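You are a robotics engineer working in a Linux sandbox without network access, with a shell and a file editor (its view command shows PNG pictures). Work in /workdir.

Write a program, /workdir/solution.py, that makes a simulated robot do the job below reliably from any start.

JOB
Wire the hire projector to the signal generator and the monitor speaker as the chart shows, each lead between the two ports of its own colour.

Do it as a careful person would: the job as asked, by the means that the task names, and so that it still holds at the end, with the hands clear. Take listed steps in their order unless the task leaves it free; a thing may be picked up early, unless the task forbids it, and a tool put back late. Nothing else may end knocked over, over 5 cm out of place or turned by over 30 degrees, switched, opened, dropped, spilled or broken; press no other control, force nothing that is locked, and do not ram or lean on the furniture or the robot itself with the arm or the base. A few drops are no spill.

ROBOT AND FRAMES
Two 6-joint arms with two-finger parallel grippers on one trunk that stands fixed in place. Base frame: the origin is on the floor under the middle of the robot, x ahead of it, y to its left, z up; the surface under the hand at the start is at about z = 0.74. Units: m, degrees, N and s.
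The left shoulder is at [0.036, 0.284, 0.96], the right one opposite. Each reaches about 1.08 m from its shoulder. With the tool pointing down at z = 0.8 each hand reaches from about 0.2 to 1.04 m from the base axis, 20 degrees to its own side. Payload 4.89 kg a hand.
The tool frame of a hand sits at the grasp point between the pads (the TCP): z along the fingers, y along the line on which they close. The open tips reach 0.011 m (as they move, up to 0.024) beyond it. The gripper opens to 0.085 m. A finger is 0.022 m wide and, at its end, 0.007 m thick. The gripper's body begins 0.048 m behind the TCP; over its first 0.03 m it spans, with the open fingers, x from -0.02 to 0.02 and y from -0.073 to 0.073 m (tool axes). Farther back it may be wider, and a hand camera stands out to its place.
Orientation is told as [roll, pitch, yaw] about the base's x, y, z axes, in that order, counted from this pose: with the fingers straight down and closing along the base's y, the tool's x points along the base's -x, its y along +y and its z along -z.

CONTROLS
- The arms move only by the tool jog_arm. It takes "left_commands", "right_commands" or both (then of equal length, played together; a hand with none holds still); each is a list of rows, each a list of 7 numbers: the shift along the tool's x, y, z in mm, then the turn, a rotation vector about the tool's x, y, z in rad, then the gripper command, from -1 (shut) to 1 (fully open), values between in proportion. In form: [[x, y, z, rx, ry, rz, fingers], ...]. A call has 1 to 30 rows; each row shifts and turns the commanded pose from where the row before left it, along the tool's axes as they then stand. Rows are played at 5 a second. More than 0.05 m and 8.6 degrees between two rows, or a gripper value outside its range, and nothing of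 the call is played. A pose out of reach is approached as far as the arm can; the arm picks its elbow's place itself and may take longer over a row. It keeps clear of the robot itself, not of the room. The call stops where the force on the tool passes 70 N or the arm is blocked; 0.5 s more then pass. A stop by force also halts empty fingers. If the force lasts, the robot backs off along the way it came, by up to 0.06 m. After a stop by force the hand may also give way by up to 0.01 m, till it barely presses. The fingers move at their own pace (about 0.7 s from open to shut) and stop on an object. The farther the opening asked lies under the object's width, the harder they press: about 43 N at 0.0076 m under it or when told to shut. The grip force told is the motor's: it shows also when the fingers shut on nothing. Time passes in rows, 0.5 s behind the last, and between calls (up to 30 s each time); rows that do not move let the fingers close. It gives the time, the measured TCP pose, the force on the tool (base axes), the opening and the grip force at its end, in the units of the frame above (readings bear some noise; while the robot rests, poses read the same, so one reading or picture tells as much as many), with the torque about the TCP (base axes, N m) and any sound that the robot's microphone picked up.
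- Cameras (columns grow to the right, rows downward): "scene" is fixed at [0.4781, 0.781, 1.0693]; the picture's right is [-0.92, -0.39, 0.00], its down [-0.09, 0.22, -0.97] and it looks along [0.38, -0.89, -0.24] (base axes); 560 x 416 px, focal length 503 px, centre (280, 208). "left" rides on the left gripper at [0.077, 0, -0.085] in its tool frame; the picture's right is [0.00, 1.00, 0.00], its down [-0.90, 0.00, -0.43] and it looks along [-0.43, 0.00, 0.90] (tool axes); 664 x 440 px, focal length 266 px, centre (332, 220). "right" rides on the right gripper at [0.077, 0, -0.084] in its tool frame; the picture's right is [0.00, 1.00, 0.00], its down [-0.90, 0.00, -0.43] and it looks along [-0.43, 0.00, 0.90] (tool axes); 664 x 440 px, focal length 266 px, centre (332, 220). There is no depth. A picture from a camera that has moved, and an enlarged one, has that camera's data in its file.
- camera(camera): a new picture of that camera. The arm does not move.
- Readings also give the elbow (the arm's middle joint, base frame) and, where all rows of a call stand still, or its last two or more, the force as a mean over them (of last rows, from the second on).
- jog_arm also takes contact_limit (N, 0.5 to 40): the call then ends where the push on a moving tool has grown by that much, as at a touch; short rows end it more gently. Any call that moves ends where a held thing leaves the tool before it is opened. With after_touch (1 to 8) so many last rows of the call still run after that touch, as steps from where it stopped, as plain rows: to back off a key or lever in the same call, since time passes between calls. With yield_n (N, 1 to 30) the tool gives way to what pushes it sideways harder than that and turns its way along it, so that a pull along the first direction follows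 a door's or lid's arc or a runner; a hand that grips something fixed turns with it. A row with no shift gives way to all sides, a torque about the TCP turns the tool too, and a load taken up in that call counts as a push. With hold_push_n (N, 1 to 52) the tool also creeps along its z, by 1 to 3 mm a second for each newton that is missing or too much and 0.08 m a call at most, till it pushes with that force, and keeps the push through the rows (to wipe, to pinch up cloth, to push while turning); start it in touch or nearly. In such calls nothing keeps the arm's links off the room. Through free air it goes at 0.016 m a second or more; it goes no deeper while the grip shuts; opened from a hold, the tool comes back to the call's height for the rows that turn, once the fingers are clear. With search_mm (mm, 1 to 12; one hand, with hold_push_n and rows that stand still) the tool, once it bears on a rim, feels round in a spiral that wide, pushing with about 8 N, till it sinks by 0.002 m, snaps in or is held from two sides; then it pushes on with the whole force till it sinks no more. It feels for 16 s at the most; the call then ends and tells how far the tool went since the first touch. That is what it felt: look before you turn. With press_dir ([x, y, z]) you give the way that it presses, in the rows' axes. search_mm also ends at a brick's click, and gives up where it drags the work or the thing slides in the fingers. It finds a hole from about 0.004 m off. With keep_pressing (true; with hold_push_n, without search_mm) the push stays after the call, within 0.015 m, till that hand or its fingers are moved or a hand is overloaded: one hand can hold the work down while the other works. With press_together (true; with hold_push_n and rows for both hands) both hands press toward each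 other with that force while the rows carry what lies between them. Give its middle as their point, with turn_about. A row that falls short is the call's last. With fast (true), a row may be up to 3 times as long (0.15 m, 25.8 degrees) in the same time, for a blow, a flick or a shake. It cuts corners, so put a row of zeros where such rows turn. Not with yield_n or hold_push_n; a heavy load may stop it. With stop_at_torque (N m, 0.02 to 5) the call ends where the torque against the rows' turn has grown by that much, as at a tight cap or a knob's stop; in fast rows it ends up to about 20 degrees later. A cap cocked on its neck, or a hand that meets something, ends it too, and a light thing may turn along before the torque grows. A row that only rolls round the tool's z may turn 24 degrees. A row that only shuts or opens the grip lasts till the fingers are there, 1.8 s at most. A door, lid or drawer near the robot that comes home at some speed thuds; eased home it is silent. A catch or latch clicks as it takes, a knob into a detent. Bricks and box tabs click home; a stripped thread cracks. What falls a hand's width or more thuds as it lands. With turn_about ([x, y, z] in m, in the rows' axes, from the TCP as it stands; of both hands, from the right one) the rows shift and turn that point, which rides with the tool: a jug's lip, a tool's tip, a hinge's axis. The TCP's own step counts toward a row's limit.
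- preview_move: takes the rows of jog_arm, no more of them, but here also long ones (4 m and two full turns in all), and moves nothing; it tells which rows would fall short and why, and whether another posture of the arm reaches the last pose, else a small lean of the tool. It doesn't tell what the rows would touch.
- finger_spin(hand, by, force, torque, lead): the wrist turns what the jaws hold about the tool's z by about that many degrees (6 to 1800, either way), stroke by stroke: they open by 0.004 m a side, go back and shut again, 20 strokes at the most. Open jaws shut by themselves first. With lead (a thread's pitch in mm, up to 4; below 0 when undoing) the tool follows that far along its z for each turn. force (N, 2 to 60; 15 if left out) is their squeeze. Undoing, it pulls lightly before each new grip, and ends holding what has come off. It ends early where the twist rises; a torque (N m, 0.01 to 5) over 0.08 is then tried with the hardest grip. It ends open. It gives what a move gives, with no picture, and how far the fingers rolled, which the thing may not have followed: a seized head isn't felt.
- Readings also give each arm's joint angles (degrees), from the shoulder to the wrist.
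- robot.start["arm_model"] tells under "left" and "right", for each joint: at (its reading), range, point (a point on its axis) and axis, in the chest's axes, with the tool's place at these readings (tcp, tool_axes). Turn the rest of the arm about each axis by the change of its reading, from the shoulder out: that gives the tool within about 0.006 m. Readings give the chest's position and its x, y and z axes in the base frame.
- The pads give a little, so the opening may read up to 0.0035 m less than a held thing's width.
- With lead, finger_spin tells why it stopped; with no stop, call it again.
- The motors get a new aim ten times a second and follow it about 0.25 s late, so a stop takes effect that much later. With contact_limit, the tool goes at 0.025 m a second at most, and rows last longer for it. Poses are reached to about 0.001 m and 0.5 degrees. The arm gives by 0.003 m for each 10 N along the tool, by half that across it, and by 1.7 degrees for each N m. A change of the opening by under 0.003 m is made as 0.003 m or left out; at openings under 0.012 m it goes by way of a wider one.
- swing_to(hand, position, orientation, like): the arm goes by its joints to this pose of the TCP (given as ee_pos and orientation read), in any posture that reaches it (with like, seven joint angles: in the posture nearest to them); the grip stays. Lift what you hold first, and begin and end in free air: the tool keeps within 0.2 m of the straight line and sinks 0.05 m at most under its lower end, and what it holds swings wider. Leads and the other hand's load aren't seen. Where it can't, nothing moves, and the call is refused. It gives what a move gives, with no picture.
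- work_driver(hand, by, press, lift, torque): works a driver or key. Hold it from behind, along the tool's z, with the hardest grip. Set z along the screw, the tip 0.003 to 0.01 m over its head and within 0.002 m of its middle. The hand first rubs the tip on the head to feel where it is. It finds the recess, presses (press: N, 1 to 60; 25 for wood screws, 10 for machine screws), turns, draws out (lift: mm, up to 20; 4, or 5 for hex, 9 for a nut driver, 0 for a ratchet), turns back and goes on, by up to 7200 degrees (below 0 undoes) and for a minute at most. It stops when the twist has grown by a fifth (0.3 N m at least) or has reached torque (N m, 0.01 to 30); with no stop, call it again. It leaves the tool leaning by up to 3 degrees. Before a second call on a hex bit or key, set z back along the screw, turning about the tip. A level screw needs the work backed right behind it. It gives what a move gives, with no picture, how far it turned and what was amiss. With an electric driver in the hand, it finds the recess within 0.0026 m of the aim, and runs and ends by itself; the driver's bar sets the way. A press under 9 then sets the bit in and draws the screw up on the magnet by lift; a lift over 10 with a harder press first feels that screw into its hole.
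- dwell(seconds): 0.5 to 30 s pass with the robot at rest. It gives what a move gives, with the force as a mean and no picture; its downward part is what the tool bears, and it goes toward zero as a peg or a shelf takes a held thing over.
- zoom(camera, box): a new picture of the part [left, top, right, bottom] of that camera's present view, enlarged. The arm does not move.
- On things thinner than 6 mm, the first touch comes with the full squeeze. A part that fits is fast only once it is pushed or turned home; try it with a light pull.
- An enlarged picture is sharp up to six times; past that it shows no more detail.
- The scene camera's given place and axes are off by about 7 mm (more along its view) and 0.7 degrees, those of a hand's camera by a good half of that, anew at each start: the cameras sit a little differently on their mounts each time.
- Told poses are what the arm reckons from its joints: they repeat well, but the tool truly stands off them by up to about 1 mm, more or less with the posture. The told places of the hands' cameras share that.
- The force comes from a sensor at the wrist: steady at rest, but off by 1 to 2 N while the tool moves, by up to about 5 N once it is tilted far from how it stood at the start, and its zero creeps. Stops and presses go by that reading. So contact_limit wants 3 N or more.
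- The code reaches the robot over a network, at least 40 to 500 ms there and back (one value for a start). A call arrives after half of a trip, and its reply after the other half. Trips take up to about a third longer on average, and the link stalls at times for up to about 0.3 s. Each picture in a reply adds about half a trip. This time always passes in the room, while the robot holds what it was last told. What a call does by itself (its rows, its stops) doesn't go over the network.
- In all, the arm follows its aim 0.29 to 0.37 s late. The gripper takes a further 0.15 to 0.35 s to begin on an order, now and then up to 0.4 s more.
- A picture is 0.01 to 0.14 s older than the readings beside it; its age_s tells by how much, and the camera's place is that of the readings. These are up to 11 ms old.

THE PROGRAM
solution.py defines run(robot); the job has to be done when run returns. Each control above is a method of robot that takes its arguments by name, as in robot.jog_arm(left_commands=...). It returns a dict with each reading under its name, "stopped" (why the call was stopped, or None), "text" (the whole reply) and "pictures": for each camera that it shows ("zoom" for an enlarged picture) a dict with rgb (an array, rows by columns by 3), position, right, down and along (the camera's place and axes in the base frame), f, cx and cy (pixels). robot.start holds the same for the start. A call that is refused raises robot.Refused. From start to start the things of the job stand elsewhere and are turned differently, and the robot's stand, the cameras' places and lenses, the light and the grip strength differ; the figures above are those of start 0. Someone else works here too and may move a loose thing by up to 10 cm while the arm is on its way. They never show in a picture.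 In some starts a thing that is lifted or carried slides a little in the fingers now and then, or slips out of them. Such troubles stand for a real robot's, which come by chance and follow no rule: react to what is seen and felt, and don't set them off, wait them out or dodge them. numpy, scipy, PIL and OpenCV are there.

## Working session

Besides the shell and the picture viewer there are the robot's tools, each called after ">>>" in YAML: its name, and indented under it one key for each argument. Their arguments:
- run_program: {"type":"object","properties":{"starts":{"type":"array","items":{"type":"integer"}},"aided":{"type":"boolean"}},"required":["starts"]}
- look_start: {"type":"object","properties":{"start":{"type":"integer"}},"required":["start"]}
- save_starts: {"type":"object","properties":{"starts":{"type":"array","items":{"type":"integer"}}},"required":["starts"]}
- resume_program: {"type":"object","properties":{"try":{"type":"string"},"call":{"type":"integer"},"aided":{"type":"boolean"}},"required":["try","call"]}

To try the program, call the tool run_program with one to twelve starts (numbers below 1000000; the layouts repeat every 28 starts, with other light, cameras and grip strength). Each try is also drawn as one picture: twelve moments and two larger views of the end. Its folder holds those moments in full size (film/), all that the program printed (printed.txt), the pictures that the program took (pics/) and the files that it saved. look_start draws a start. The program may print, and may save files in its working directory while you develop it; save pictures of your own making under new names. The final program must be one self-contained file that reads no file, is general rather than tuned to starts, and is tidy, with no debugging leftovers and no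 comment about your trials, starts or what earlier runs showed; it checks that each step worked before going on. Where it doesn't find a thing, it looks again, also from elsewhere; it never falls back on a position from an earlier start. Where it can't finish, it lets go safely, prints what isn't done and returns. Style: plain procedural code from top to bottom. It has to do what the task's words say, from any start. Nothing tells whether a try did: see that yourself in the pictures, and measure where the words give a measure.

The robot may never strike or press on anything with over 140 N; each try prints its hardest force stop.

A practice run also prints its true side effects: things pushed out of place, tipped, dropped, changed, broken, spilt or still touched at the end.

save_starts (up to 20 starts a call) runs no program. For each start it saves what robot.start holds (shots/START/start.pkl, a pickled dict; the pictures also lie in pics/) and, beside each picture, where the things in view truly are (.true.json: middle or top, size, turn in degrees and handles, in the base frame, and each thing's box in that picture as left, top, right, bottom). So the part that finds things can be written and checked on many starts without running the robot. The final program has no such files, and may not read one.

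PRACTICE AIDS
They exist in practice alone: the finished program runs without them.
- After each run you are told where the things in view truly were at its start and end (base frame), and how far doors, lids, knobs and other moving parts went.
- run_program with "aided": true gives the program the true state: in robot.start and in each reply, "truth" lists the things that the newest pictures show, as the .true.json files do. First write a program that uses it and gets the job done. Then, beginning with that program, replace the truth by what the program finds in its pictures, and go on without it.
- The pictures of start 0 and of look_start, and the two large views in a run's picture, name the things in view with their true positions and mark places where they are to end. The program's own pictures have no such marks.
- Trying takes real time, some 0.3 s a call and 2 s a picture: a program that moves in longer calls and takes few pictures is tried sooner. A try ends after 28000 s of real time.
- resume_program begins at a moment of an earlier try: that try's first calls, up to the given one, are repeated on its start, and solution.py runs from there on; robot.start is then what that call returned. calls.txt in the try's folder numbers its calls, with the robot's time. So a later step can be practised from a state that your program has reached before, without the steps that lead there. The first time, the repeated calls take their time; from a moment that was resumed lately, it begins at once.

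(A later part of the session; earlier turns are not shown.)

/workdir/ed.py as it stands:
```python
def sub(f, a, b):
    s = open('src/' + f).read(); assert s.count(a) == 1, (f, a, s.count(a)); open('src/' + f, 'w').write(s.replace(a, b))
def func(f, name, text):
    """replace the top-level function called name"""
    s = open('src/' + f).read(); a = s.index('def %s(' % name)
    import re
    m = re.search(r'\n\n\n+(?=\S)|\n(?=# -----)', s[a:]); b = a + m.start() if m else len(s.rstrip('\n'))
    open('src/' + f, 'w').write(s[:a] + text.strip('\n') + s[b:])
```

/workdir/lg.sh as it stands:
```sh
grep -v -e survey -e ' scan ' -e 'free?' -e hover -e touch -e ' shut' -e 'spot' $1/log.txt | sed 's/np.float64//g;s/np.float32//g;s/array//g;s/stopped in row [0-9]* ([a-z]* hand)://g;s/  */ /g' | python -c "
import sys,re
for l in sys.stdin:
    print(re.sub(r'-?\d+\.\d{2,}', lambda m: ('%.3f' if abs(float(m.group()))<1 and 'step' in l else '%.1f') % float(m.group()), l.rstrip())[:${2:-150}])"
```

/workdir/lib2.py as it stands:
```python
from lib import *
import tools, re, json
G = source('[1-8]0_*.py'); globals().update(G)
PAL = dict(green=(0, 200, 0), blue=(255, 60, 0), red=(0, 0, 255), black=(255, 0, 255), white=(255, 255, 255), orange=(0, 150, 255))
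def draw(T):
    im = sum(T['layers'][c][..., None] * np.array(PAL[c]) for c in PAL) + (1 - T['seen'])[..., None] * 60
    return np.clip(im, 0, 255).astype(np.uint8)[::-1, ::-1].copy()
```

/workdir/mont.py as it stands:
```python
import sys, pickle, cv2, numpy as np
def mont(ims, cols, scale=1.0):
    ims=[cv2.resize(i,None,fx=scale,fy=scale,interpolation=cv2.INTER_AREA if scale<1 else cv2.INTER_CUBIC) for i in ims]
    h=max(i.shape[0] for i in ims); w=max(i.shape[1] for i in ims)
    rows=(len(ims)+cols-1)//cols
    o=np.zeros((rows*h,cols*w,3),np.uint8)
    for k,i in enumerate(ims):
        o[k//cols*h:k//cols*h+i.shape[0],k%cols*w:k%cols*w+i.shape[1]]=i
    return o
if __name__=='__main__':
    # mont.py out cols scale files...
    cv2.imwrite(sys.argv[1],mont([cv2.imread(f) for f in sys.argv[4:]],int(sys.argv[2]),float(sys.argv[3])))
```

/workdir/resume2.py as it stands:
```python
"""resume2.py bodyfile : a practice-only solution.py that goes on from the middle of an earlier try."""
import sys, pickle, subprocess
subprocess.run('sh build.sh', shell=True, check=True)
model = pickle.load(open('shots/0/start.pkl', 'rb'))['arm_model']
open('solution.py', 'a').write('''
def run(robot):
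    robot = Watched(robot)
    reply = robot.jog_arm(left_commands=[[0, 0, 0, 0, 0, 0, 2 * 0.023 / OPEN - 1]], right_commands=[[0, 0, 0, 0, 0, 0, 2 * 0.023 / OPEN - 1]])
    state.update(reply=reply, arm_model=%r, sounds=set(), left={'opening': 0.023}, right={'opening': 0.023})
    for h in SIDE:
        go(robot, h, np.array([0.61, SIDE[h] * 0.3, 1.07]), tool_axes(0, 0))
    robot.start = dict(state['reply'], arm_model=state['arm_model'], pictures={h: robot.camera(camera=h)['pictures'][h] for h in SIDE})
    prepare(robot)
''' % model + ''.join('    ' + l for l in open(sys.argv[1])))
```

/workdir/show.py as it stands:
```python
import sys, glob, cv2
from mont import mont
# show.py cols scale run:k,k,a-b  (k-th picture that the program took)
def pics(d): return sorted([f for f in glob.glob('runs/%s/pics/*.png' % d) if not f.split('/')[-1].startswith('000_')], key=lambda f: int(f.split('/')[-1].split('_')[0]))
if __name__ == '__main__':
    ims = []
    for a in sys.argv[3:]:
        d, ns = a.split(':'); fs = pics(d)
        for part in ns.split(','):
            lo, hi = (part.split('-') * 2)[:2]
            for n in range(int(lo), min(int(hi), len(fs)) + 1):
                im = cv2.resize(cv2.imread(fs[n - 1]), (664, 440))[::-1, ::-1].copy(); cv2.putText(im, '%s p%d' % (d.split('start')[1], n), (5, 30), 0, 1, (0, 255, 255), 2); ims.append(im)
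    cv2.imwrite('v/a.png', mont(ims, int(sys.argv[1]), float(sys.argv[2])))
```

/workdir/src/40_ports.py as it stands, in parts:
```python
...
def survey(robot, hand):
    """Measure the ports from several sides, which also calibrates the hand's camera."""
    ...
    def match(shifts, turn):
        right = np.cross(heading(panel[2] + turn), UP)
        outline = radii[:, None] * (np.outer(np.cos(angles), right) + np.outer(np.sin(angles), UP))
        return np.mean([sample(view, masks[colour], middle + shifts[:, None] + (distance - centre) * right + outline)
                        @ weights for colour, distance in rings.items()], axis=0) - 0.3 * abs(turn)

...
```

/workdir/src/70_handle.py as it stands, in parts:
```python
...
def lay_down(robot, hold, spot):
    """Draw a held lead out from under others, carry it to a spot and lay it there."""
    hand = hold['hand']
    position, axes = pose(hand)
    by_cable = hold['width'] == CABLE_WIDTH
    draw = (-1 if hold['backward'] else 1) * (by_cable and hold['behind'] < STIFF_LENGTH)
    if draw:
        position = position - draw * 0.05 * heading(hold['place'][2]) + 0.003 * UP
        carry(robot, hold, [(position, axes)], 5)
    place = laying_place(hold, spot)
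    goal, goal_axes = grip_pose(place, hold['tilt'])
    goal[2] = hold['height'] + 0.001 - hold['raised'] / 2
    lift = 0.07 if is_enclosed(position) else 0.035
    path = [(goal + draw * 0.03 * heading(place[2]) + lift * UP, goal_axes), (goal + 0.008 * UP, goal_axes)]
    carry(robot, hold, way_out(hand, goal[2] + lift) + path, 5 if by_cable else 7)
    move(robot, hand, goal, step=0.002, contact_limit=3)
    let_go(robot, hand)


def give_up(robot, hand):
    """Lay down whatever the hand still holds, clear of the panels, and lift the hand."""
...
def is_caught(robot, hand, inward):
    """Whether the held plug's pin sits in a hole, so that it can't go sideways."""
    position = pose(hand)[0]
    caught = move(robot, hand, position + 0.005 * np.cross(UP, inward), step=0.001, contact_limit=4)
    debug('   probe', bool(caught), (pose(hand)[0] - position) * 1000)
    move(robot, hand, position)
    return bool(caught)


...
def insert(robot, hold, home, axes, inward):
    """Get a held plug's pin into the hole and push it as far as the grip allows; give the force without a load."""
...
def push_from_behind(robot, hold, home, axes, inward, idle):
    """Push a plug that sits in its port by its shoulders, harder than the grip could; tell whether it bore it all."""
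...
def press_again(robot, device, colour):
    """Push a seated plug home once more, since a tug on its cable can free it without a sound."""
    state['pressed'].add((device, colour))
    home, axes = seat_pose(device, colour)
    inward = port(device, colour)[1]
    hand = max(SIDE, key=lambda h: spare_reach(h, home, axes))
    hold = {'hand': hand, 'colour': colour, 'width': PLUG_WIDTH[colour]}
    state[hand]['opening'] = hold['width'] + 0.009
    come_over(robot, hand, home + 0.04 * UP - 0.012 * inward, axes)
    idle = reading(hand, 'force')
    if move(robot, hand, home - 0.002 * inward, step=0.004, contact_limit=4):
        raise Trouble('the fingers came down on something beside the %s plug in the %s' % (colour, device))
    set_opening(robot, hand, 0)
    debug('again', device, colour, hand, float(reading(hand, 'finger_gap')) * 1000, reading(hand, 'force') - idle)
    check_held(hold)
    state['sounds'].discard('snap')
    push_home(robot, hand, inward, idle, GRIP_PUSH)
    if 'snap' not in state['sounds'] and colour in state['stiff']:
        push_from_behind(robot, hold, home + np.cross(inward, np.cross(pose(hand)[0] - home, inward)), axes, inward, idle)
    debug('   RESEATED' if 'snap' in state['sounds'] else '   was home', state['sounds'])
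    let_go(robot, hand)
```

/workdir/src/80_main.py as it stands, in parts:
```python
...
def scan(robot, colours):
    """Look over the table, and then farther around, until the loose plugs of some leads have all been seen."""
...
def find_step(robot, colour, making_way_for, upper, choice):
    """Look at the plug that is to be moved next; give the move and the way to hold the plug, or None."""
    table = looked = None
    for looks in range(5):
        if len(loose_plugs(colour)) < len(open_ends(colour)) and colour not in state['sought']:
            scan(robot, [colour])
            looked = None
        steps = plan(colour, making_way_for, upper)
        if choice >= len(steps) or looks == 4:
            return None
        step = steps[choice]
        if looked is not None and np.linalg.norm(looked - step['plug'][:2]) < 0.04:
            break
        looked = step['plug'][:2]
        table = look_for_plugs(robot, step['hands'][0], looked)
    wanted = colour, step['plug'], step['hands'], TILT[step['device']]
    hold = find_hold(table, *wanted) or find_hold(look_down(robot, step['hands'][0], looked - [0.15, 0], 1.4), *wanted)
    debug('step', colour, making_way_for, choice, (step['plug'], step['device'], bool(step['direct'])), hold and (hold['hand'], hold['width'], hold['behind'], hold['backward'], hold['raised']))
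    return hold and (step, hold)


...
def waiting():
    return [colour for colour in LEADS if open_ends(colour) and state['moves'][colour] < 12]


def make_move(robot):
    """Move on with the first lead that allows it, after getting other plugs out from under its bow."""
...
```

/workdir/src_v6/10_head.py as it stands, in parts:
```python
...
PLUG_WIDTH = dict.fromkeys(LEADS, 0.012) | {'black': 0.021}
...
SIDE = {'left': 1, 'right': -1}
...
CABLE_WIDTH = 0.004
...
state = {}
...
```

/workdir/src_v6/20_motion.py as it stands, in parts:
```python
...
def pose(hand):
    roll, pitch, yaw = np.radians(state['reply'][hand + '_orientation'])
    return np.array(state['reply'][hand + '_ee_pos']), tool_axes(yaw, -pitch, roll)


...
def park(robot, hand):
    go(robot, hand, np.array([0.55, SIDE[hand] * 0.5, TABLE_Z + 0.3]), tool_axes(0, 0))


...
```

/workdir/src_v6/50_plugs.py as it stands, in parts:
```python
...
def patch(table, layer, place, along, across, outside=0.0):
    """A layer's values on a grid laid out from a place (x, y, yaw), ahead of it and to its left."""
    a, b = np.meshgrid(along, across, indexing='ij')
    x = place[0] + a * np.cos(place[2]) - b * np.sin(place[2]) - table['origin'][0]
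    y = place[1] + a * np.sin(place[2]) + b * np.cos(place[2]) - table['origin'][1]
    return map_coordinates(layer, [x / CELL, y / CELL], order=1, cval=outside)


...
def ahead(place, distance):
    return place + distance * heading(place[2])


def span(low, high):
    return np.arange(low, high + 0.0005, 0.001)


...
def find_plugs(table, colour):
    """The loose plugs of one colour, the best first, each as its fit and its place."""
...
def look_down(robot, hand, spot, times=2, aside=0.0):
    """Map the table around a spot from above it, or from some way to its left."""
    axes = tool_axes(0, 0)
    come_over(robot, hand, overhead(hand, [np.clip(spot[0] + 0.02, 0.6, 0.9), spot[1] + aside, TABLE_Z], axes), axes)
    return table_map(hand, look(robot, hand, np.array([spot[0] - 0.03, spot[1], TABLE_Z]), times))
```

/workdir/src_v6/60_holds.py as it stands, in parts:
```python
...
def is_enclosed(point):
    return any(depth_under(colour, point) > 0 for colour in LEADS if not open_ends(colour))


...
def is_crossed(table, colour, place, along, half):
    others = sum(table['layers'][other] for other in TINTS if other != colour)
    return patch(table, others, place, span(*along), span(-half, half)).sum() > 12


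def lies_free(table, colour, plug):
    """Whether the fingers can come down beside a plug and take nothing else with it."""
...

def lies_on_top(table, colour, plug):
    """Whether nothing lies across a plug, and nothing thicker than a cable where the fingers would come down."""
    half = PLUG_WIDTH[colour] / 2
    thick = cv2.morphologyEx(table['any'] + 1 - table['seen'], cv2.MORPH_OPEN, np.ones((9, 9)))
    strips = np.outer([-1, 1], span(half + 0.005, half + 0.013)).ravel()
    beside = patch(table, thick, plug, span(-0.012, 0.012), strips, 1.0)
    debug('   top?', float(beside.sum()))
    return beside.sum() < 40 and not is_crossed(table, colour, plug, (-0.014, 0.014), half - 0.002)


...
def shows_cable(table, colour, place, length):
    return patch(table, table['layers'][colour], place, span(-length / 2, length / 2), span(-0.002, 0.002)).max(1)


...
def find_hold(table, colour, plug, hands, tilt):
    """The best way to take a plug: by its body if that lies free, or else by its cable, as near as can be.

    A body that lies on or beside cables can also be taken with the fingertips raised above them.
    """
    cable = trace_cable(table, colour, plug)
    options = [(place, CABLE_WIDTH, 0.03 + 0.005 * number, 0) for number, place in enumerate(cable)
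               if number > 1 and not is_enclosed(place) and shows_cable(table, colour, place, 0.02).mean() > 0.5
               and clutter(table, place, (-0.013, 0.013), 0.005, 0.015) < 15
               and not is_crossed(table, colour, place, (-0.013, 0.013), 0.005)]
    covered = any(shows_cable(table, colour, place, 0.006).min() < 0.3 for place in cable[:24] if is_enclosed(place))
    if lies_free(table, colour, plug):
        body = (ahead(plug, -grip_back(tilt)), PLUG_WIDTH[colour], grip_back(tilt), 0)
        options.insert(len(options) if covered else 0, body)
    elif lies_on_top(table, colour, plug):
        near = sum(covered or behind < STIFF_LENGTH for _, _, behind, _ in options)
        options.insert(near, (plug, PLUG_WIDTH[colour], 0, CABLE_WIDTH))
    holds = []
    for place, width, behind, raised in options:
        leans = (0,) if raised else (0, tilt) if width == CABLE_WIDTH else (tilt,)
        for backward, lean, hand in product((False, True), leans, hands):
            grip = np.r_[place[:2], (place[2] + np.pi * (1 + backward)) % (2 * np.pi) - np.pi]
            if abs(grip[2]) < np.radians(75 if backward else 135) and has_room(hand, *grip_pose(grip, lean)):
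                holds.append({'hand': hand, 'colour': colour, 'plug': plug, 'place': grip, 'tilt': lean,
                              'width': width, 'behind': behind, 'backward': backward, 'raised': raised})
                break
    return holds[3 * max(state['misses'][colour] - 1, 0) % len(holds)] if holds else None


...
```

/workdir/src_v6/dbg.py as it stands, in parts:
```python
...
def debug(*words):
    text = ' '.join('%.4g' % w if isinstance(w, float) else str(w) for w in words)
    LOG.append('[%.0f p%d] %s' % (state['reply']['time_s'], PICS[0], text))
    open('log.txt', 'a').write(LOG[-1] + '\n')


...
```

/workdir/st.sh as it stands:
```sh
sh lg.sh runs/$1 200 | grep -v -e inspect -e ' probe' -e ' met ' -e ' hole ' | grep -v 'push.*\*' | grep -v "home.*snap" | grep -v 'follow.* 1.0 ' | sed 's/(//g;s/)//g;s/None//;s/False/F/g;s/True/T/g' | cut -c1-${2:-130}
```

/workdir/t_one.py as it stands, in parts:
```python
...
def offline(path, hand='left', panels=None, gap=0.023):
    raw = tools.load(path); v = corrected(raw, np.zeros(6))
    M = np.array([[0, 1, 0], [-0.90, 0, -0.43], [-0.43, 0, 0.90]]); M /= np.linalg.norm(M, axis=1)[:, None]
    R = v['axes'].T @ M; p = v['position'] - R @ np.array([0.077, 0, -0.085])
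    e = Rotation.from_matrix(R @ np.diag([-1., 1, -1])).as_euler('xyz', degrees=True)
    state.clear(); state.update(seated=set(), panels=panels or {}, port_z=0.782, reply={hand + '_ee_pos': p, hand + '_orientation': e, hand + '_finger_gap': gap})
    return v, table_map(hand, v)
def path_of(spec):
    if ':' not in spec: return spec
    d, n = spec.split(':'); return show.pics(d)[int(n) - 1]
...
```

```bash
cd /workdir && cut -c1-210 runs/033_start203/log.txt | sed -n 1,32p; cat t_one.py | head -40; cat lib.py | head -40
```

```text
[614 p2] again projector white right 12.4 [-1.5 -3.3  0.2]
[619 p2]    push 0.0^0.0:1,-3,0 0.1^0.1:8,-3,1 0.3^0.1:14,-1,2 0.9^0.3:18,-1,1 1.2^0.6:22,-2,2 3.0^1.5:25,-1,2 [-25.3  -1.4   1.8]
[620 p2]    was home set()
[630 p2] again projector black right 21.1 [ 0.7 -1.9 -0.4]
[634 p2]    push 0.0^0.0:-1,-2,-0 0.1^0.1:5,-3,1 0.2^0.2:10,-3,2 0.5^0.3:16,-1,2 3.7^0.2:15,-1,4* [-19.4  -0.4   2.7]
[635 p2]    RESEATED {'snap'}
[645 p2] again projector red right 12.4 [-0.1 -2.5 -0.1]
[650 p2]    push 0.0^0.0:0,-2,-0 0.0^0.0:4,-2,1 0.2^0.2:11,-3,2 0.2^0.2:16,-2,2 0.5^0.4:22,-3,2 1.8^1.1:24,-2,2 3.9^1.8:24,0,3 [-23.6   0.2   2.9]
[652 p2]    was home set()
[668 p2] again projector blue left 12.1 [ 0.5 -0.3 -0.3]
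[673 p2]    push 0.0^0.0:-1,-0,-0 0.2^0.2:7,0,1 0.3^0.3:15,1,2 0.3^0.4:19,-0,3 0.4^0.5:23,1,2 0.6^0.5:30,2,3 [-30.2   2.2   3. ]
[682 p2]    behind [-26.6416  -0.2903  -1.4   ] 8.1
[699 p2]    push 0.0^0.0:1,-0,-0 0.4^0.0:6,0,1 0.6^-0.2:13,1,2 0.7^-0.2:16,1,0 0.9^0.0:23,1,1 1.1^0.1:29,2,2 1.3^0.7:34,3,3 1.4^0.8:38,2,2 1.5^0.9:43,0,2 1.7^1.0:49,1,3 [-49.1   1.4   3. ]
[701 p2]    was home set()
[711 p2] again projector green left 12.4 [ 0.2 -2.7 -0.3]
[716 p2]    push 0.0^0.0:-0,-3,-0 0.1^0.2:7,0,1 0.3^0.2:15,1,3 0.4^0.2:17,0,2 1.2^0.7:20,1,3 3.6^2.1:22,1,4 [-21.6   1.    4. ]
[725 p2]    behind [-26.5987  -0.2035  -1.8   ] 8.7
[739 p2]    push 0.0^0.0:1,0,-0 0.3^0.1:7,0,1 0.4^0.1:11,2,2 0.6^0.4:15,0,1 0.8^0.6:23,2,1 1.0^0.7:27,2,2 1.1^0.6:31,1,3 1.4^0.8:38,2,3 1.6^0.9:45,2,3 1.7^0.8:49,1,2 [-48.7   1.    1.6]
[739 p2] STOP stopped in row 1 (left hand): the held thing left the tool; the commanded pose is now the measured one
[742 p2] STOP stopped in row 1 (left hand): the held thing left the tool; the commanded pose is now the measured one
[742 p2]    was home set()
[752 p2] again generator black left 20.8 [-0.2  2.3  1.1]
[757 p2]    push 0.0^0.0:0,2,1 0.1^0.1:7,1,2 0.3^0.3:14,2,4 0.5^0.4:16,1,2 0.6^0.7:22,1,4 1.3^0.5:28,-0,2 [-27.6  -0.1   2.2]
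[766 p2]    behind [-27.3216  -0.1061  -1.3   ] 9.9
[780 p2]    push 0.0^0.0:1,0,0 0.2^0.0:5,1,1 0.6^0.2:11,2,2 0.8^0.3:18,2,3 1.0^0.4:23,0,2 1.1^0.5:28,1,3 1.3^0.7:35,2,4 1.5^1.0:40,-0,3 1.7^1.1:43,1,2 1.7^1.2:50,1,3 [-49.6   1.3   3.2]
[782 p2]    was home set()
[792 p2] again generator red left 12.1 [-0.5  2.3  0.9]
[796 p2]    push 0.0^0.0:0,2,1 0.1^0.2:6,2,2 0.3^0.4:12,1,2 0.4^0.5:18,3,2 0.4^0.6:24,1,2 0.6^0.6:30,2,3 [-29.8   1.8   2.6]
[798 p2]    was home set()
[807 p2] again generator blue left 12.4 [-0.4  0.6 -0.1]
[812 p2]    push 0.0^0.0:0,1,-0 0.1^0.2:8,0,1 0.2^0.3:12,2,2 0.4^0.5:17,0,1 0.8^0.6:25,2,2 1.7^0.5:28,0,3 [-28.1   0.3   2.7]
[821 p2]    behind [-26.8617  -0.3998  -2.    ] 8.1
from lib2 import *
import show
def offline(path, hand='left', panels=None, gap=0.023):
    raw = tools.load(path); v = corrected(raw, np.zeros(6))
    M = np.array([[0, 1, 0], [-0.90, 0, -0.43], [-0.43, 0, 0.90]]); M /= np.linalg.norm(M, axis=1)[:, None]
    R = v['axes'].T @ M; p = v['position'] - R @ np.array([0.077, 0, -0.085])
    e = Rotation.from_matrix(R @ np.diag([-1., 1, -1])).as_euler('xyz', degrees=True)
    state.clear(); state.update(seated=set(), panels=panels or {}, port_z=0.782, reply={hand + '_ee_pos': p, hand + '_orientation': e, hand + '_finger_gap': gap})
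    return v, table_map(hand, v)
def path_of(spec):
    if ':' not in spec: return spec
    d, n = spec.split(':'); return show.pics(d)[int(n) - 1]
if __name__ == '__main__':
    ims = []
    for f in sys.argv[1:]:
        v, T = offline(path_of(f))
        for c in LEADS: print(c, [(p.round(3), round(s, 2)) for s, p in find_plugs(T, c)])
        im = draw(T); k = 440 / max(im.shape[0], im.shape[1] * 440 / 664); im = cv2.resize(im, None, fx=k, fy=k)
        ims.append(cv2.copyMakeBorder(im, 0, max(440 - im.shape[0], 0), 0, max(664 - im.shape[1], 0), 0)[:440, :664])
    cv2.imwrite('v/a.png', mont(ims, 2, 1))
import glob, pickle, sys, os
import numpy as np, cv2
from mont import mont
def source(*pats):
    g = {}
    text = ''.join(open(f).read() for p in pats for f in sorted(glob.glob('/workdir/src/' + p)))
    exec(compile(text, 'built', 'exec'), g)
    g['debug'] = lambda *a: None
    return g
def datasets():
    out = {}
    for d in glob.glob('/workdir/runs/009_*') + glob.glob('/workdir/runs/01[01]_*'):
        out[int(d.split('start')[1])] = d + '/data.pkl'
    return dict(sorted(out.items()))
```

View /workdir/runs/033_start203/film.png

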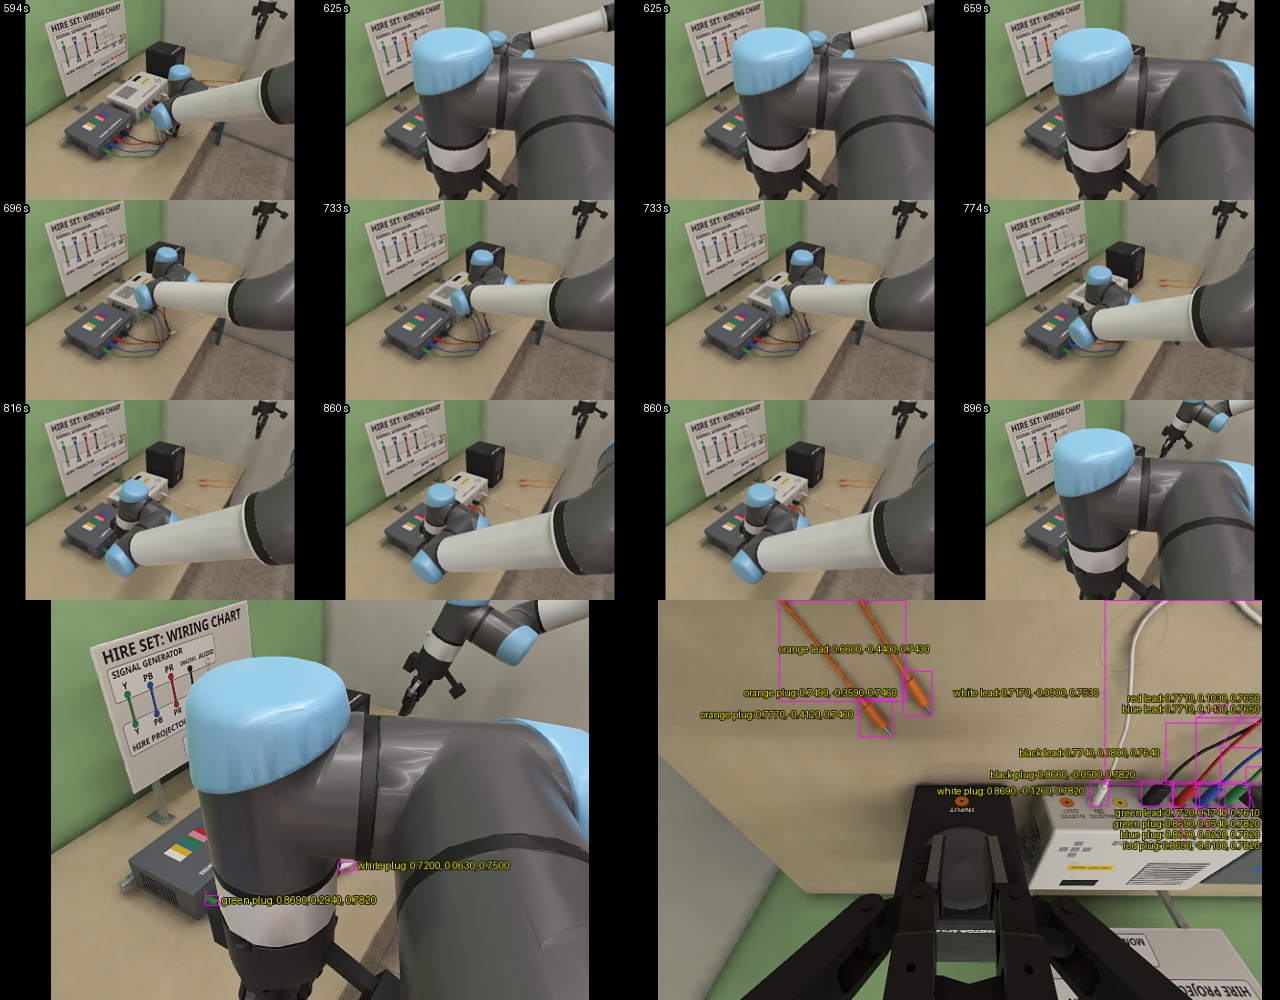

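```bash
cd /workdir && cat > e1.py <<'EOF'
from ed import *
sub('60_holds.py', """    covered = any(shows_cable(table, colour, place, 0.006).min() < 0.3 for place in cable[:24] if is_enclosed(place))
""", """    hidden = [place for place in cable[:24] if shows_cable(table, colour, place, 0.006).min() < 0.3]
    covered = any(is_enclosed(place) for place in hidden)
""")
sub('60_holds.py', """'width': width, 'behind': behind, 'backward': backward, 'raised': raised})""",
"""'width': width, 'behind': behind, 'backward': backward, 'raised': raised,
                              'on_top': not hidden})""")
sub('70_handle.py', '''    """Draw a held lead out from under others, carry it to a spot and lay it there."""''',
'''    """Draw a held lead out from under others or lift it off them, carry it to a spot and lay it there."""''')
sub('70_handle.py', """    lift = 0.07 if is_enclosed(position) else 0.035
""", """    lift = 0.07 if is_enclosed(position) else 0.035
    if hold['on_top'] and hold['colour'] != 'black':
        lift = np.clip(0.9 * hold['behind'], lift, 0.11)
""")
sub('80_main.py', "hold['backward'], hold['raised']))", "hold['backward'], hold['raised'], hold['on_top']))")
sub('70_handle.py', """        push_from_behind(robot, hold, home + np.cross(inward, np.cross(pose(hand)[0] - home, inward)), axes, inward, idle)
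""", """        position = pose(hand)[0]
        push_from_behind(robot, hold, position + ((home - position) @ inward) * inward, axes, inward, idle)
""")
EOF
python e1.py && cat > body1.py <<'EOF'
for hand, other in (('left', 'right'), ('right', 'left')):
    park(robot, other)
    survey(robot, hand)
state['seated'] = {('projector', 'green'), ('projector', 'black')}
state['misses']['blue'] = 2
global LEADS_DONE
wire = waiting
try:
    scan(robot, waiting())
    for k in range(7):
        make_move(robot)
except Trouble as t:
    debug('TROUBLE', t)
    for h in SIDE: give_up(robot, h)
look_down(robot, 'left', np.array([0.74, 0.2]), 1.4)
EOF
sed -i '/global LEADS_DONE/d;/^wire = /d' body1.py; python resume2.py body1.py; python - <<'EOF'
calls=[l.split() for l in open('/workdir/runs/031_start210/calls.txt') if l[0].isdigit()]
k=0
for c in calls:
    if c[-1] in('zoom','camera'):
        k+=1
        if k in (28,31,34,36,49,58,62): print(k,c)
EOF
```

```text
28 ['87', '154.5', 's', 'zoom']
31 ['111', '202.2', 's', 'zoom']
34 ['125', '237.2', 's', 'zoom']
36 ['129', '243.1', 's', 'zoom']
49 ['161', '305.4', 's', 'zoom']
58 ['185', '354.0', 's', 'zoom']
62 ['193', '366.4', 's', 'zoom']
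```

>>> resume_program:
  try: "031_start210"
  call: 185

```text
start 210: the program ran to its end; ended at 513 s after 85 calls; force stops 0; side effects: none; picture: runs/034_start210/film.png
truly, at the start (base frame, m): green lead middle [0.715, 0.079, 0.743]; green plug middle [0.834, 0.058, 0.746], turned -115.0 degrees; green plug middle [0.808, 0.004, 0.746], turned -115.0 degrees; blue lead middle [0.683, 0.254, 0.744]; blue plug middle [0.802, 0.291, 0.746], turned -86.0 degrees; blue plug middle [0.796, 0.232, 0.746], turned -85.0 degrees; red lead middle [0.677, -0.149, 0.743]; red plug middle [0.785, -0.095, 0.746], turned -78.0 degrees; red plug middle [0.797, -0.154, 0.746], turned -78.0 degrees; black lead middle [0.663, 0.198, 0.744]; black plug middle [0.779, 0.187, 0.746], turned -108.0 degrees; black plug middle [0.76, 0.132, 0.746], turned -110.0 degrees; white lead middle [0.665, -0.266, 0.743]; white plug middle [0.776, -0.234, 0.746], turned -94.0 degrees; white plug middle [0.786, -0.295, 0.746], turned -89.0 degrees; orange lead middle [0.589, -0.287, 0.742]
truly, at the end (base frame, m): green lead middle [0.73, -0.002, 0.753]; green plug middle [0.65, 0.107, 0.746], turned 11.0 degrees; green plug middle [0.868, 0.054, 0.782], turned -90.0 degrees; blue lead middle [0.65, 0.264, 0.743]; blue plug middle [0.794, 0.282, 0.746], turned -91.0 degrees; blue plug middle [0.682, 0.252, 0.748], turned -16.0 degrees; red lead middle [0.681, -0.153, 0.743]; red plug middle [0.793, -0.104, 0.746], turned -71.0 degrees; red plug middle [0.797, -0.154, 0.746], turned -78.0 degrees; black lead middle [0.716, 0.059, 0.755]; black plug middle [0.694, 0.226, 0.746], turned -56.0 degrees; black plug middle [0.865, -0.05, 0.782], turned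 -90.0 degrees; white lead middle [0.665, -0.266, 0.743]; white plug middle [0.776, -0.234, 0.746], turned -94.0 degrees; white plug middle [0.786, -0.295, 0.746], turned -89.0 degrees; orange lead middle [0.589, -0.287, 0.742]
```

```bash
cd /workdir; sh st.sh 034_start210 170 | grep -v -e '^left' -e '^right' -e '^chest'; python show.py 5 0.55 034_start210:$(( $(ls runs/034_start210/pics/*.png | wc -l) - 32 ))-200
```

```text
[448 p25] top? 29.0
[448 p25] step blue black 0 [0.768, 0.119, 1.3], 'projector', T 'left', 0.004, 0.1, F, 0, F
[456 p27] cable 0.8 1.7e-14
[487 p29] top? 146.5
[491 p30] top? 165.4
[491 p30] step black  0 [0.694, 0.226 , 0.541], 'generator', T None
[493 p31] top? 30.9
[493 p31] step blue  0 [0.681, 0.250, 1.3], 'projector', T 'left', 0.012, 0, F, 0.004, F
[505 p33] TROUBLE the fingers came down on something beside the blue lead
```

View /workdir/v/a.png

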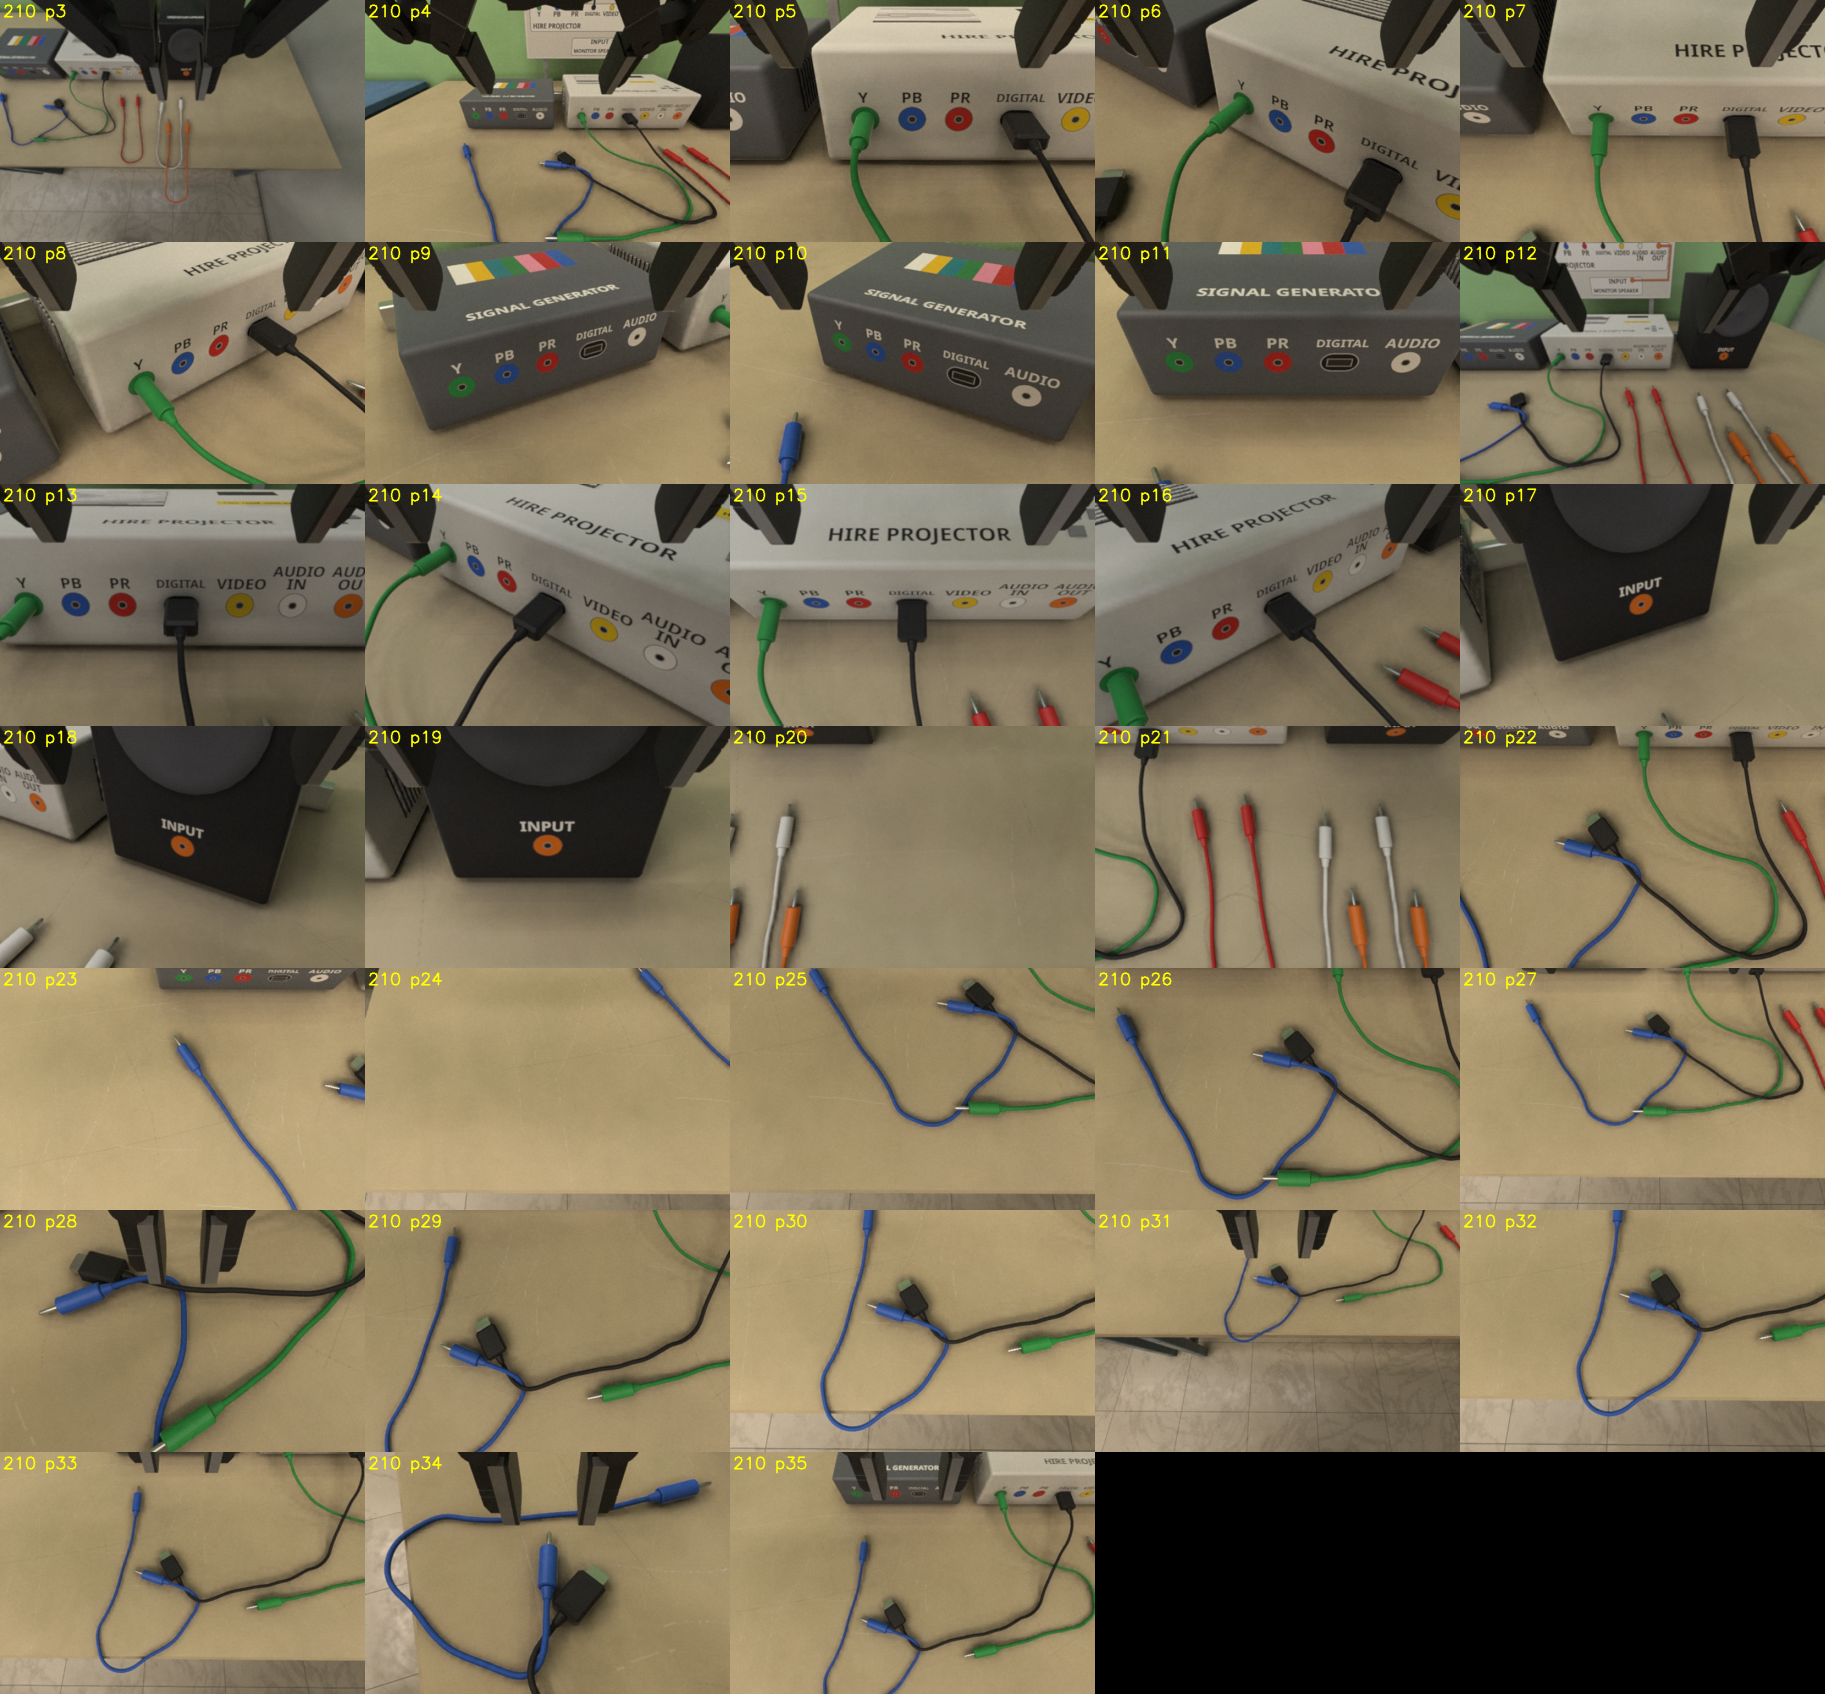

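```bash
cd /workdir && cat > e1.py <<'EOF'
from ed import *
sub('60_holds.py', """    hidden = [place for place in cable[:24] if shows_cable(table, colour, place, 0.006).min() < 0.3]
    covered = any(is_enclosed(place) for place in hidden)
""", """    covered = any(shows_cable(table, colour, place, 0.006).min() < 0.3 for place in cable[:24] if is_enclosed(place))
""")
sub('60_holds.py', """'width': width, 'behind': behind, 'backward': backward, 'raised': raised,
                              'on_top': not hidden})""", """'width': width, 'behind': behind, 'backward': backward, 'raised': raised})""")
sub('70_handle.py', '''    """Draw a held lead out from under others or lift it off them, carry it to a spot and lay it there."""''',
'''    """Draw a held lead out from under others, carry it to a spot and lay it there."""''')
sub('70_handle.py', """    if hold['on_top'] and hold['colour'] != 'black':
        lift = np.clip(0.9 * hold['behind'], lift, 0.11)
""", "")
sub('80_main.py', "hold['backward'], hold['raised'], hold['on_top']))", "hold['backward'], hold['raised']))")
EOF
python e1.py; cat lib2.py | head -30; cat > t_top.py <<'EOF'
from t_one import *
import re, glob
def gain(T): return T
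def report(spec, colour, near=None):
    v, T = offline(path_of(spec))
    for s, p in find_plugs(T, colour):
        if near is not None and np.linalg.norm(p[:2] - near) > 0.02: continue
        half = PLUG_WIDTH[colour] / 2
        core = patch(T, T['layers']['black'], p, span(-0.014, 0.014), span(-half + 0.002, half - 0.002)).sum()
        own = patch(T, T['layers'][colour], p, span(-0.012, 0.012), span(-half + 0.002, half - 0.002))
        thick = cv2.morphologyEx(T['any'] + 1 - T['seen'], cv2.MORPH_OPEN, np.ones((9, 9)))
        strips = np.outer([-1, 1], span(half + 0.005, half + 0.013)).ravel()
        b = [round(float(patch(T, thick, ahead(p, d), span(-0.012, 0.012), strips, 1.0).sum())) for d in (-0.006, 0, 0.006, 0.012)]
        print(spec, colour, p.round(2), 'fit %.2f black core %.0f missing %.0f' % (s, core, (1 - own).sum()), b)
for spec, c in (('031_start206:50', 'green'), ('031_start206:64', 'green'), ('031_start206:78', 'green'), ('031_start206:82', 'green'), ('031_start206:40', 'green'), ('031_start206:43', 'green'), ('031_start206:24', 'green'),
                ('031_start203:61', 'white'), ('031_start203:72', 'white'), ('031_start210:35', 'blue'), ('031_start210:35', 'black'), ('031_start210:65', 'blue'), ('031_start210:65', 'black'), ('031_start210:76', 'blue'), ('031_start210:76', 'black')):
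    report(spec, c)
print()
for f in sorted(glob.glob('runs/02[0458]_*/log.txt')):
    lines = open(f).read().split('\n')
    for i, l in enumerate(lines):
        m = re.match(r'\[\d+ p(\d+)\] step (\w+) \w+ \d \(array\(\[(.*?)\]\).*, 0\.004\)$', l)
        if m:
            nxt = next((x for x in lines[i + 1:] if ' step ' in x or 'TROUBLE' in x), '')
            print('TROUBLE ' + nxt.split('TROUBLE')[1][:50] if 'TROUBLE' in nxt else 'ok', end=' | ')
            report('%s:%s' % (f.split('/')[1], m[1]), m[2], np.array(m[3].split(','), float)[:2]); print(end='')
EOF
python t_top.py
```

```text
from lib import *
import tools, re, json
G = source('[1-8]0_*.py'); globals().update(G)
PAL = dict(green=(0, 200, 0), blue=(255, 60, 0), red=(0, 0, 255), black=(255, 0, 255), white=(255, 255, 255), orange=(0, 150, 255))
def draw(T):
    im = sum(T['layers'][c][..., None] * np.array(PAL[c]) for c in PAL) + (1 - T['seen'])[..., None] * 60
    return np.clip(im, 0, 255).astype(np.uint8)[::-1, ::-1].copy()
031_start206:50 green [0.74 0.16 1.5 ] fit 0.81 black core 39 missing 49 [0, 0, 0, 0]
031_start206:64 green [0.74 0.19 1.29] fit 0.83 black core 7 missing 4 [0, 0, 0, 0]
031_start206:78 green [0.73 0.19 1.37] fit 0.85 black core 0 missing 0 [0, 0, 0, 0]
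031_start206:82 green [0.72 0.1  1.08] fit 0.89 black core 0 missing 0 [0, 0, 0, 0]
031_start206:40 green [0.63 0.14 1.96] fit 0.92 black core 0 missing 0 [60, 109, 160, 196]
031_start206:43 green [0.67 0.1  1.99] fit 0.88 black core 0 missing 0 [0, 0, 0, 0]
031_start206:24 green [0.68 0.13 0.96] fit 0.92 black core 0 missing 0 [0, 0, 0, 0]
031_start203:61 white [ 0.74  0.05 -0.28] fit 0.80 black core 0 missing 0 [0, 0, 0, 0]
031_start203:72 white [0.71 0.06 1.01] fit 0.76 black core 35 missing 28 [0, 0, 0, 0]
031_start210:35 blue [0.77 0.12 1.36] fit 0.89 black core 0 missing 0 [81, 29, 1, 0]
031_start210:35 blue [0.8  0.29 0.61] fit 0.83 black core 0 missing 0 [0, 0, 0, 0]
031_start210:35 blue [ 0.75  0.07 -1.98] fit 0.49 black core 37 missing 100 [0, 0, 0, 0]
031_start210:35 black [0.78 0.1  0.64] fit 0.75 black core 512 missing 0 [143, 144, 105, 51]
031_start210:65 blue [0.68 0.25 1.24] fit 0.89 black core 0 missing 0 [88, 34, 1, 0]
031_start210:65 blue [ 0.67  0.21 -2.06] fit 0.50 black core 31 missing 101 [51, 2, 0, 0]
031_start210:65 black [0.69 0.22 0.54] fit 0.77 black core 516 missing 0 [152, 153, 106, 52]
031_start210:76 blue [0.73 0.15 1.08] fit 0.79 black core 0 missing 0 [0, 0, 0, 0]
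031_start210:76 blue [ 0.7   0.1  -2.21] fit 0.47 black core 40 missing 107 [3, 0, 0, 0]
031_start210:76 black [0.74 0.11 0.22] fit 0.79 black core 516 missing 0 [23, 18, 7, 0]

ok | 020_start48:64 blue [ 0.67  0.19 -1.44] fit 0.89 black core 0 missing 0 [0, 0, 0, 0]
ok | 020_start48:101 white [0.65 0.23 0.56] fit 0.76 black core 0 missing 0 [0, 0, 0, 0]
ok | 020_start48:105 white [0.66 0.26 0.38] fit 0.80 black core 0 missing 0 [0, 0, 0, 0]
ok | 020_start48:109 white [0.66 0.28 0.03] fit 0.80 black core 0 missing 0 [0, 0, 0, 0]
ok | 020_start48:113 white [ 0.68  0.29 -0.29] fit 0.81 black core 0 missing 0 [0, 0, 0, 0]
ok | 020_start48:117 white [ 0.69  0.29 -0.37] fit 0.79 black core 0 missing 0 [0, 0, 0, 0]
ok | 020_start48:121 white [0.66 0.26 0.66] fit 0.82 black core 0 missing 0 [0, 0, 0, 0]
ok | 020_start48:125 white [0.67 0.29 0.27] fit 0.85 black core 0 missing 0 [0, 0, 0, 0]
ok | 020_start48:129 white [ 0.68  0.3  -0.07] fit 0.82 black core 0 missing 0 [0, 0, 0, 0]
ok | 020_start48:133 white [ 0.69  0.31 -0.4 ] fit 0.80 black core 0 missing 0 [0, 0, 0, 0]
ok | 020_start51:52 blue [ 0.68  0.08 -1.04] fit 0.85 black core 0 missing 0 [0, 0, 0, 0]
ok | 024_start57:46 green [0.81 0.16 0.34] fit 0.92 black core 0 missing 0 [0, 0, 0, 0]
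ok | 024_start57:53 blue [ 0.66  0.09 -1.36] fit 0.92 black core 0 missing 0 [2, 2, 1, 0]
TROUBLE  the green plug is no longer where it was seen | TROUBLE  the fingers came down on something beside the blu | 024_start70:35 blue [0.77 0.14 1.24] fit 0.92 black core 0 missing 0 [83, 30, 1, 0]
TROUBLE  the fingers came down on something beside the blu | 024_start70:48 blue [0.77 0.14 1.24] fit 0.92 black core 0 missing 0 [82, 30, 0, 0]
ok | 024_start76:64 blue [ 0.66  0.23 -1.34] fit 0.79 black core 0 missing 0 [1, 1, 0, 0]
ok | 024_start76:68 blue [ 0.69  0.26 -1.09] fit 0.82 black core 0 missing 0 [0, 0, 0, 0]
ok | 025_start60:52 blue [ 0.68  0.09 -1.14] fit 0.89 black core 0 missing 0 [0, 0, 0, 0]
TROUBLE  the fingers stand 0.0 mm apart on the orange lead | 025_start60:89 orange [ 0.79 -0.41 -0.33] fit 0.88 black core 0 missing 0 [61, 7, 0, 0]
ok | 025_start74:24 green [0.8 0.1 0.1] fit 0.90 black core 0 missing 0 [0, 0, 0, 0]
ok | 025_start74:61 blue [0.8  0.24 0.97] fit 0.92 black core 0 missing 0 [0, 0, 0, 0]
ok | 028_start65:53 green [0.81 0.06 0.31] fit 0.91 black core 0 missing 0 [0, 0, 0, 0]
ok | 028_start65:75 blue [ 0.66 -0.02 -1.5 ] fit 0.92 black core 0 missing 0 [3, 5, 5, 5]
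```

```bash
cd /workdir && cat > e1.py <<'EOF'
from ed import *
func('60_holds.py', 'lies_on_top', '''
def raised_grip(table, colour, plug):
    """How far ahead of its middle a plug can be taken with the fingertips raised, or None.

    Nothing may lie across it, and nothing thicker than a cable where the fingers would come down.
    """
    half = PLUG_WIDTH[colour] / 2
    thick = cv2.morphologyEx(table['any'] + 1 - table['seen'], cv2.MORPH_OPEN, np.ones((9, 9)))
    along, strips = span(-0.012, 0.012), np.outer([-1, 1], span(half + 0.005, half + 0.013)).ravel()
    beside, shift = min((patch(table, thick, ahead(plug, shift), along, strips, 1.0).sum() + 500 * abs(shift), shift)
                        for shift in (-0.006, 0, 0.006, 0.012))
    dark = patch(table, table['layers']['black'], plug, span(-0.014, 0.014), span(0.002 - half, half - 0.002)).sum()
    debug('   top?', float(beside), shift, float(dark))
    crossed = (dark > 15 and colour != 'black') or is_crossed(table, colour, plug, (-0.014, 0.014), half - 0.002)
    return None if crossed or beside > 40 else shift
''')
sub('60_holds.py', """    if lies_free(table, colour, plug):
""", """    shift = raised_grip(table, colour, plug)
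    if lies_free(table, colour, plug):
""")
sub('60_holds.py', """    elif lies_on_top(table, colour, plug):
""", """    elif shift is not None:
""")
sub('60_holds.py', "options.insert(near, (plug, PLUG_WIDTH[colour], 0, CABLE_WIDTH))", "options.insert(near, (ahead(plug, shift), PLUG_WIDTH[colour], -shift, CABLE_WIDTH))")
EOF
python e1.py; sed -i "/misses/d" body1.py; python resume2.py body1.py
```

```text
(no output)
```

>>> resume_program:
  try: "031_start210"
  call: 185

```text
start 210: the program ran to its end; ended at 783 s after 225 calls; force stops 0; side effects: none; picture: runs/035_start210/film.png
truly, at the start (base frame, m): green lead middle [0.715, 0.079, 0.743]; green plug middle [0.834, 0.058, 0.746], turned -115.0 degrees; green plug middle [0.808, 0.004, 0.746], turned -115.0 degrees; blue lead middle [0.683, 0.254, 0.744]; blue plug middle [0.802, 0.291, 0.746], turned -86.0 degrees; blue plug middle [0.796, 0.232, 0.746], turned -85.0 degrees; red lead middle [0.677, -0.149, 0.743]; red plug middle [0.785, -0.095, 0.746], turned -78.0 degrees; red plug middle [0.797, -0.154, 0.746], turned -78.0 degrees; black lead middle [0.663, 0.198, 0.744]; black plug middle [0.779, 0.187, 0.746], turned -108.0 degrees; black plug middle [0.76, 0.132, 0.746], turned -110.0 degrees; white lead middle [0.665, -0.266, 0.743]; white plug middle [0.776, -0.234, 0.746], turned -94.0 degrees; white plug middle [0.786, -0.295, 0.746], turned -89.0 degrees; orange lead middle [0.589, -0.287, 0.742]
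truly, at the end (base frame, m): green lead middle [0.772, 0.173, 0.761]; green plug middle [0.869, 0.295, 0.782], turned -90.0 degrees; green plug middle [0.868, 0.054, 0.782], turned -90.0 degrees; blue lead middle [0.774, 0.139, 0.765]; blue plug middle [0.869, 0.263, 0.782], turned -90.0 degrees; blue plug middle [0.868, 0.022, 0.782], turned -90.0 degrees; red lead middle [0.681, -0.153, 0.743]; red plug middle [0.793, -0.104, 0.746], turned -71.0 degrees; red plug middle [0.797, -0.154, 0.746], turned -78.0 degrees; black lead middle [0.772, 0.068, 0.762]; black plug middle [0.866, 0.191, 0.782], turned -89.0 degrees; black plug middle [0.865, -0.05, 0.782], turned -91.0 degrees; white lead middle [0.665, -0.266, 0.743]; white plug middle [0.776, -0.234, 0.746], turned -94.0 degrees; white plug middle [0.786, -0.295, 0.746], turned -89.0 degrees; orange lead middle [0.589, -0.287, 0.742]
```

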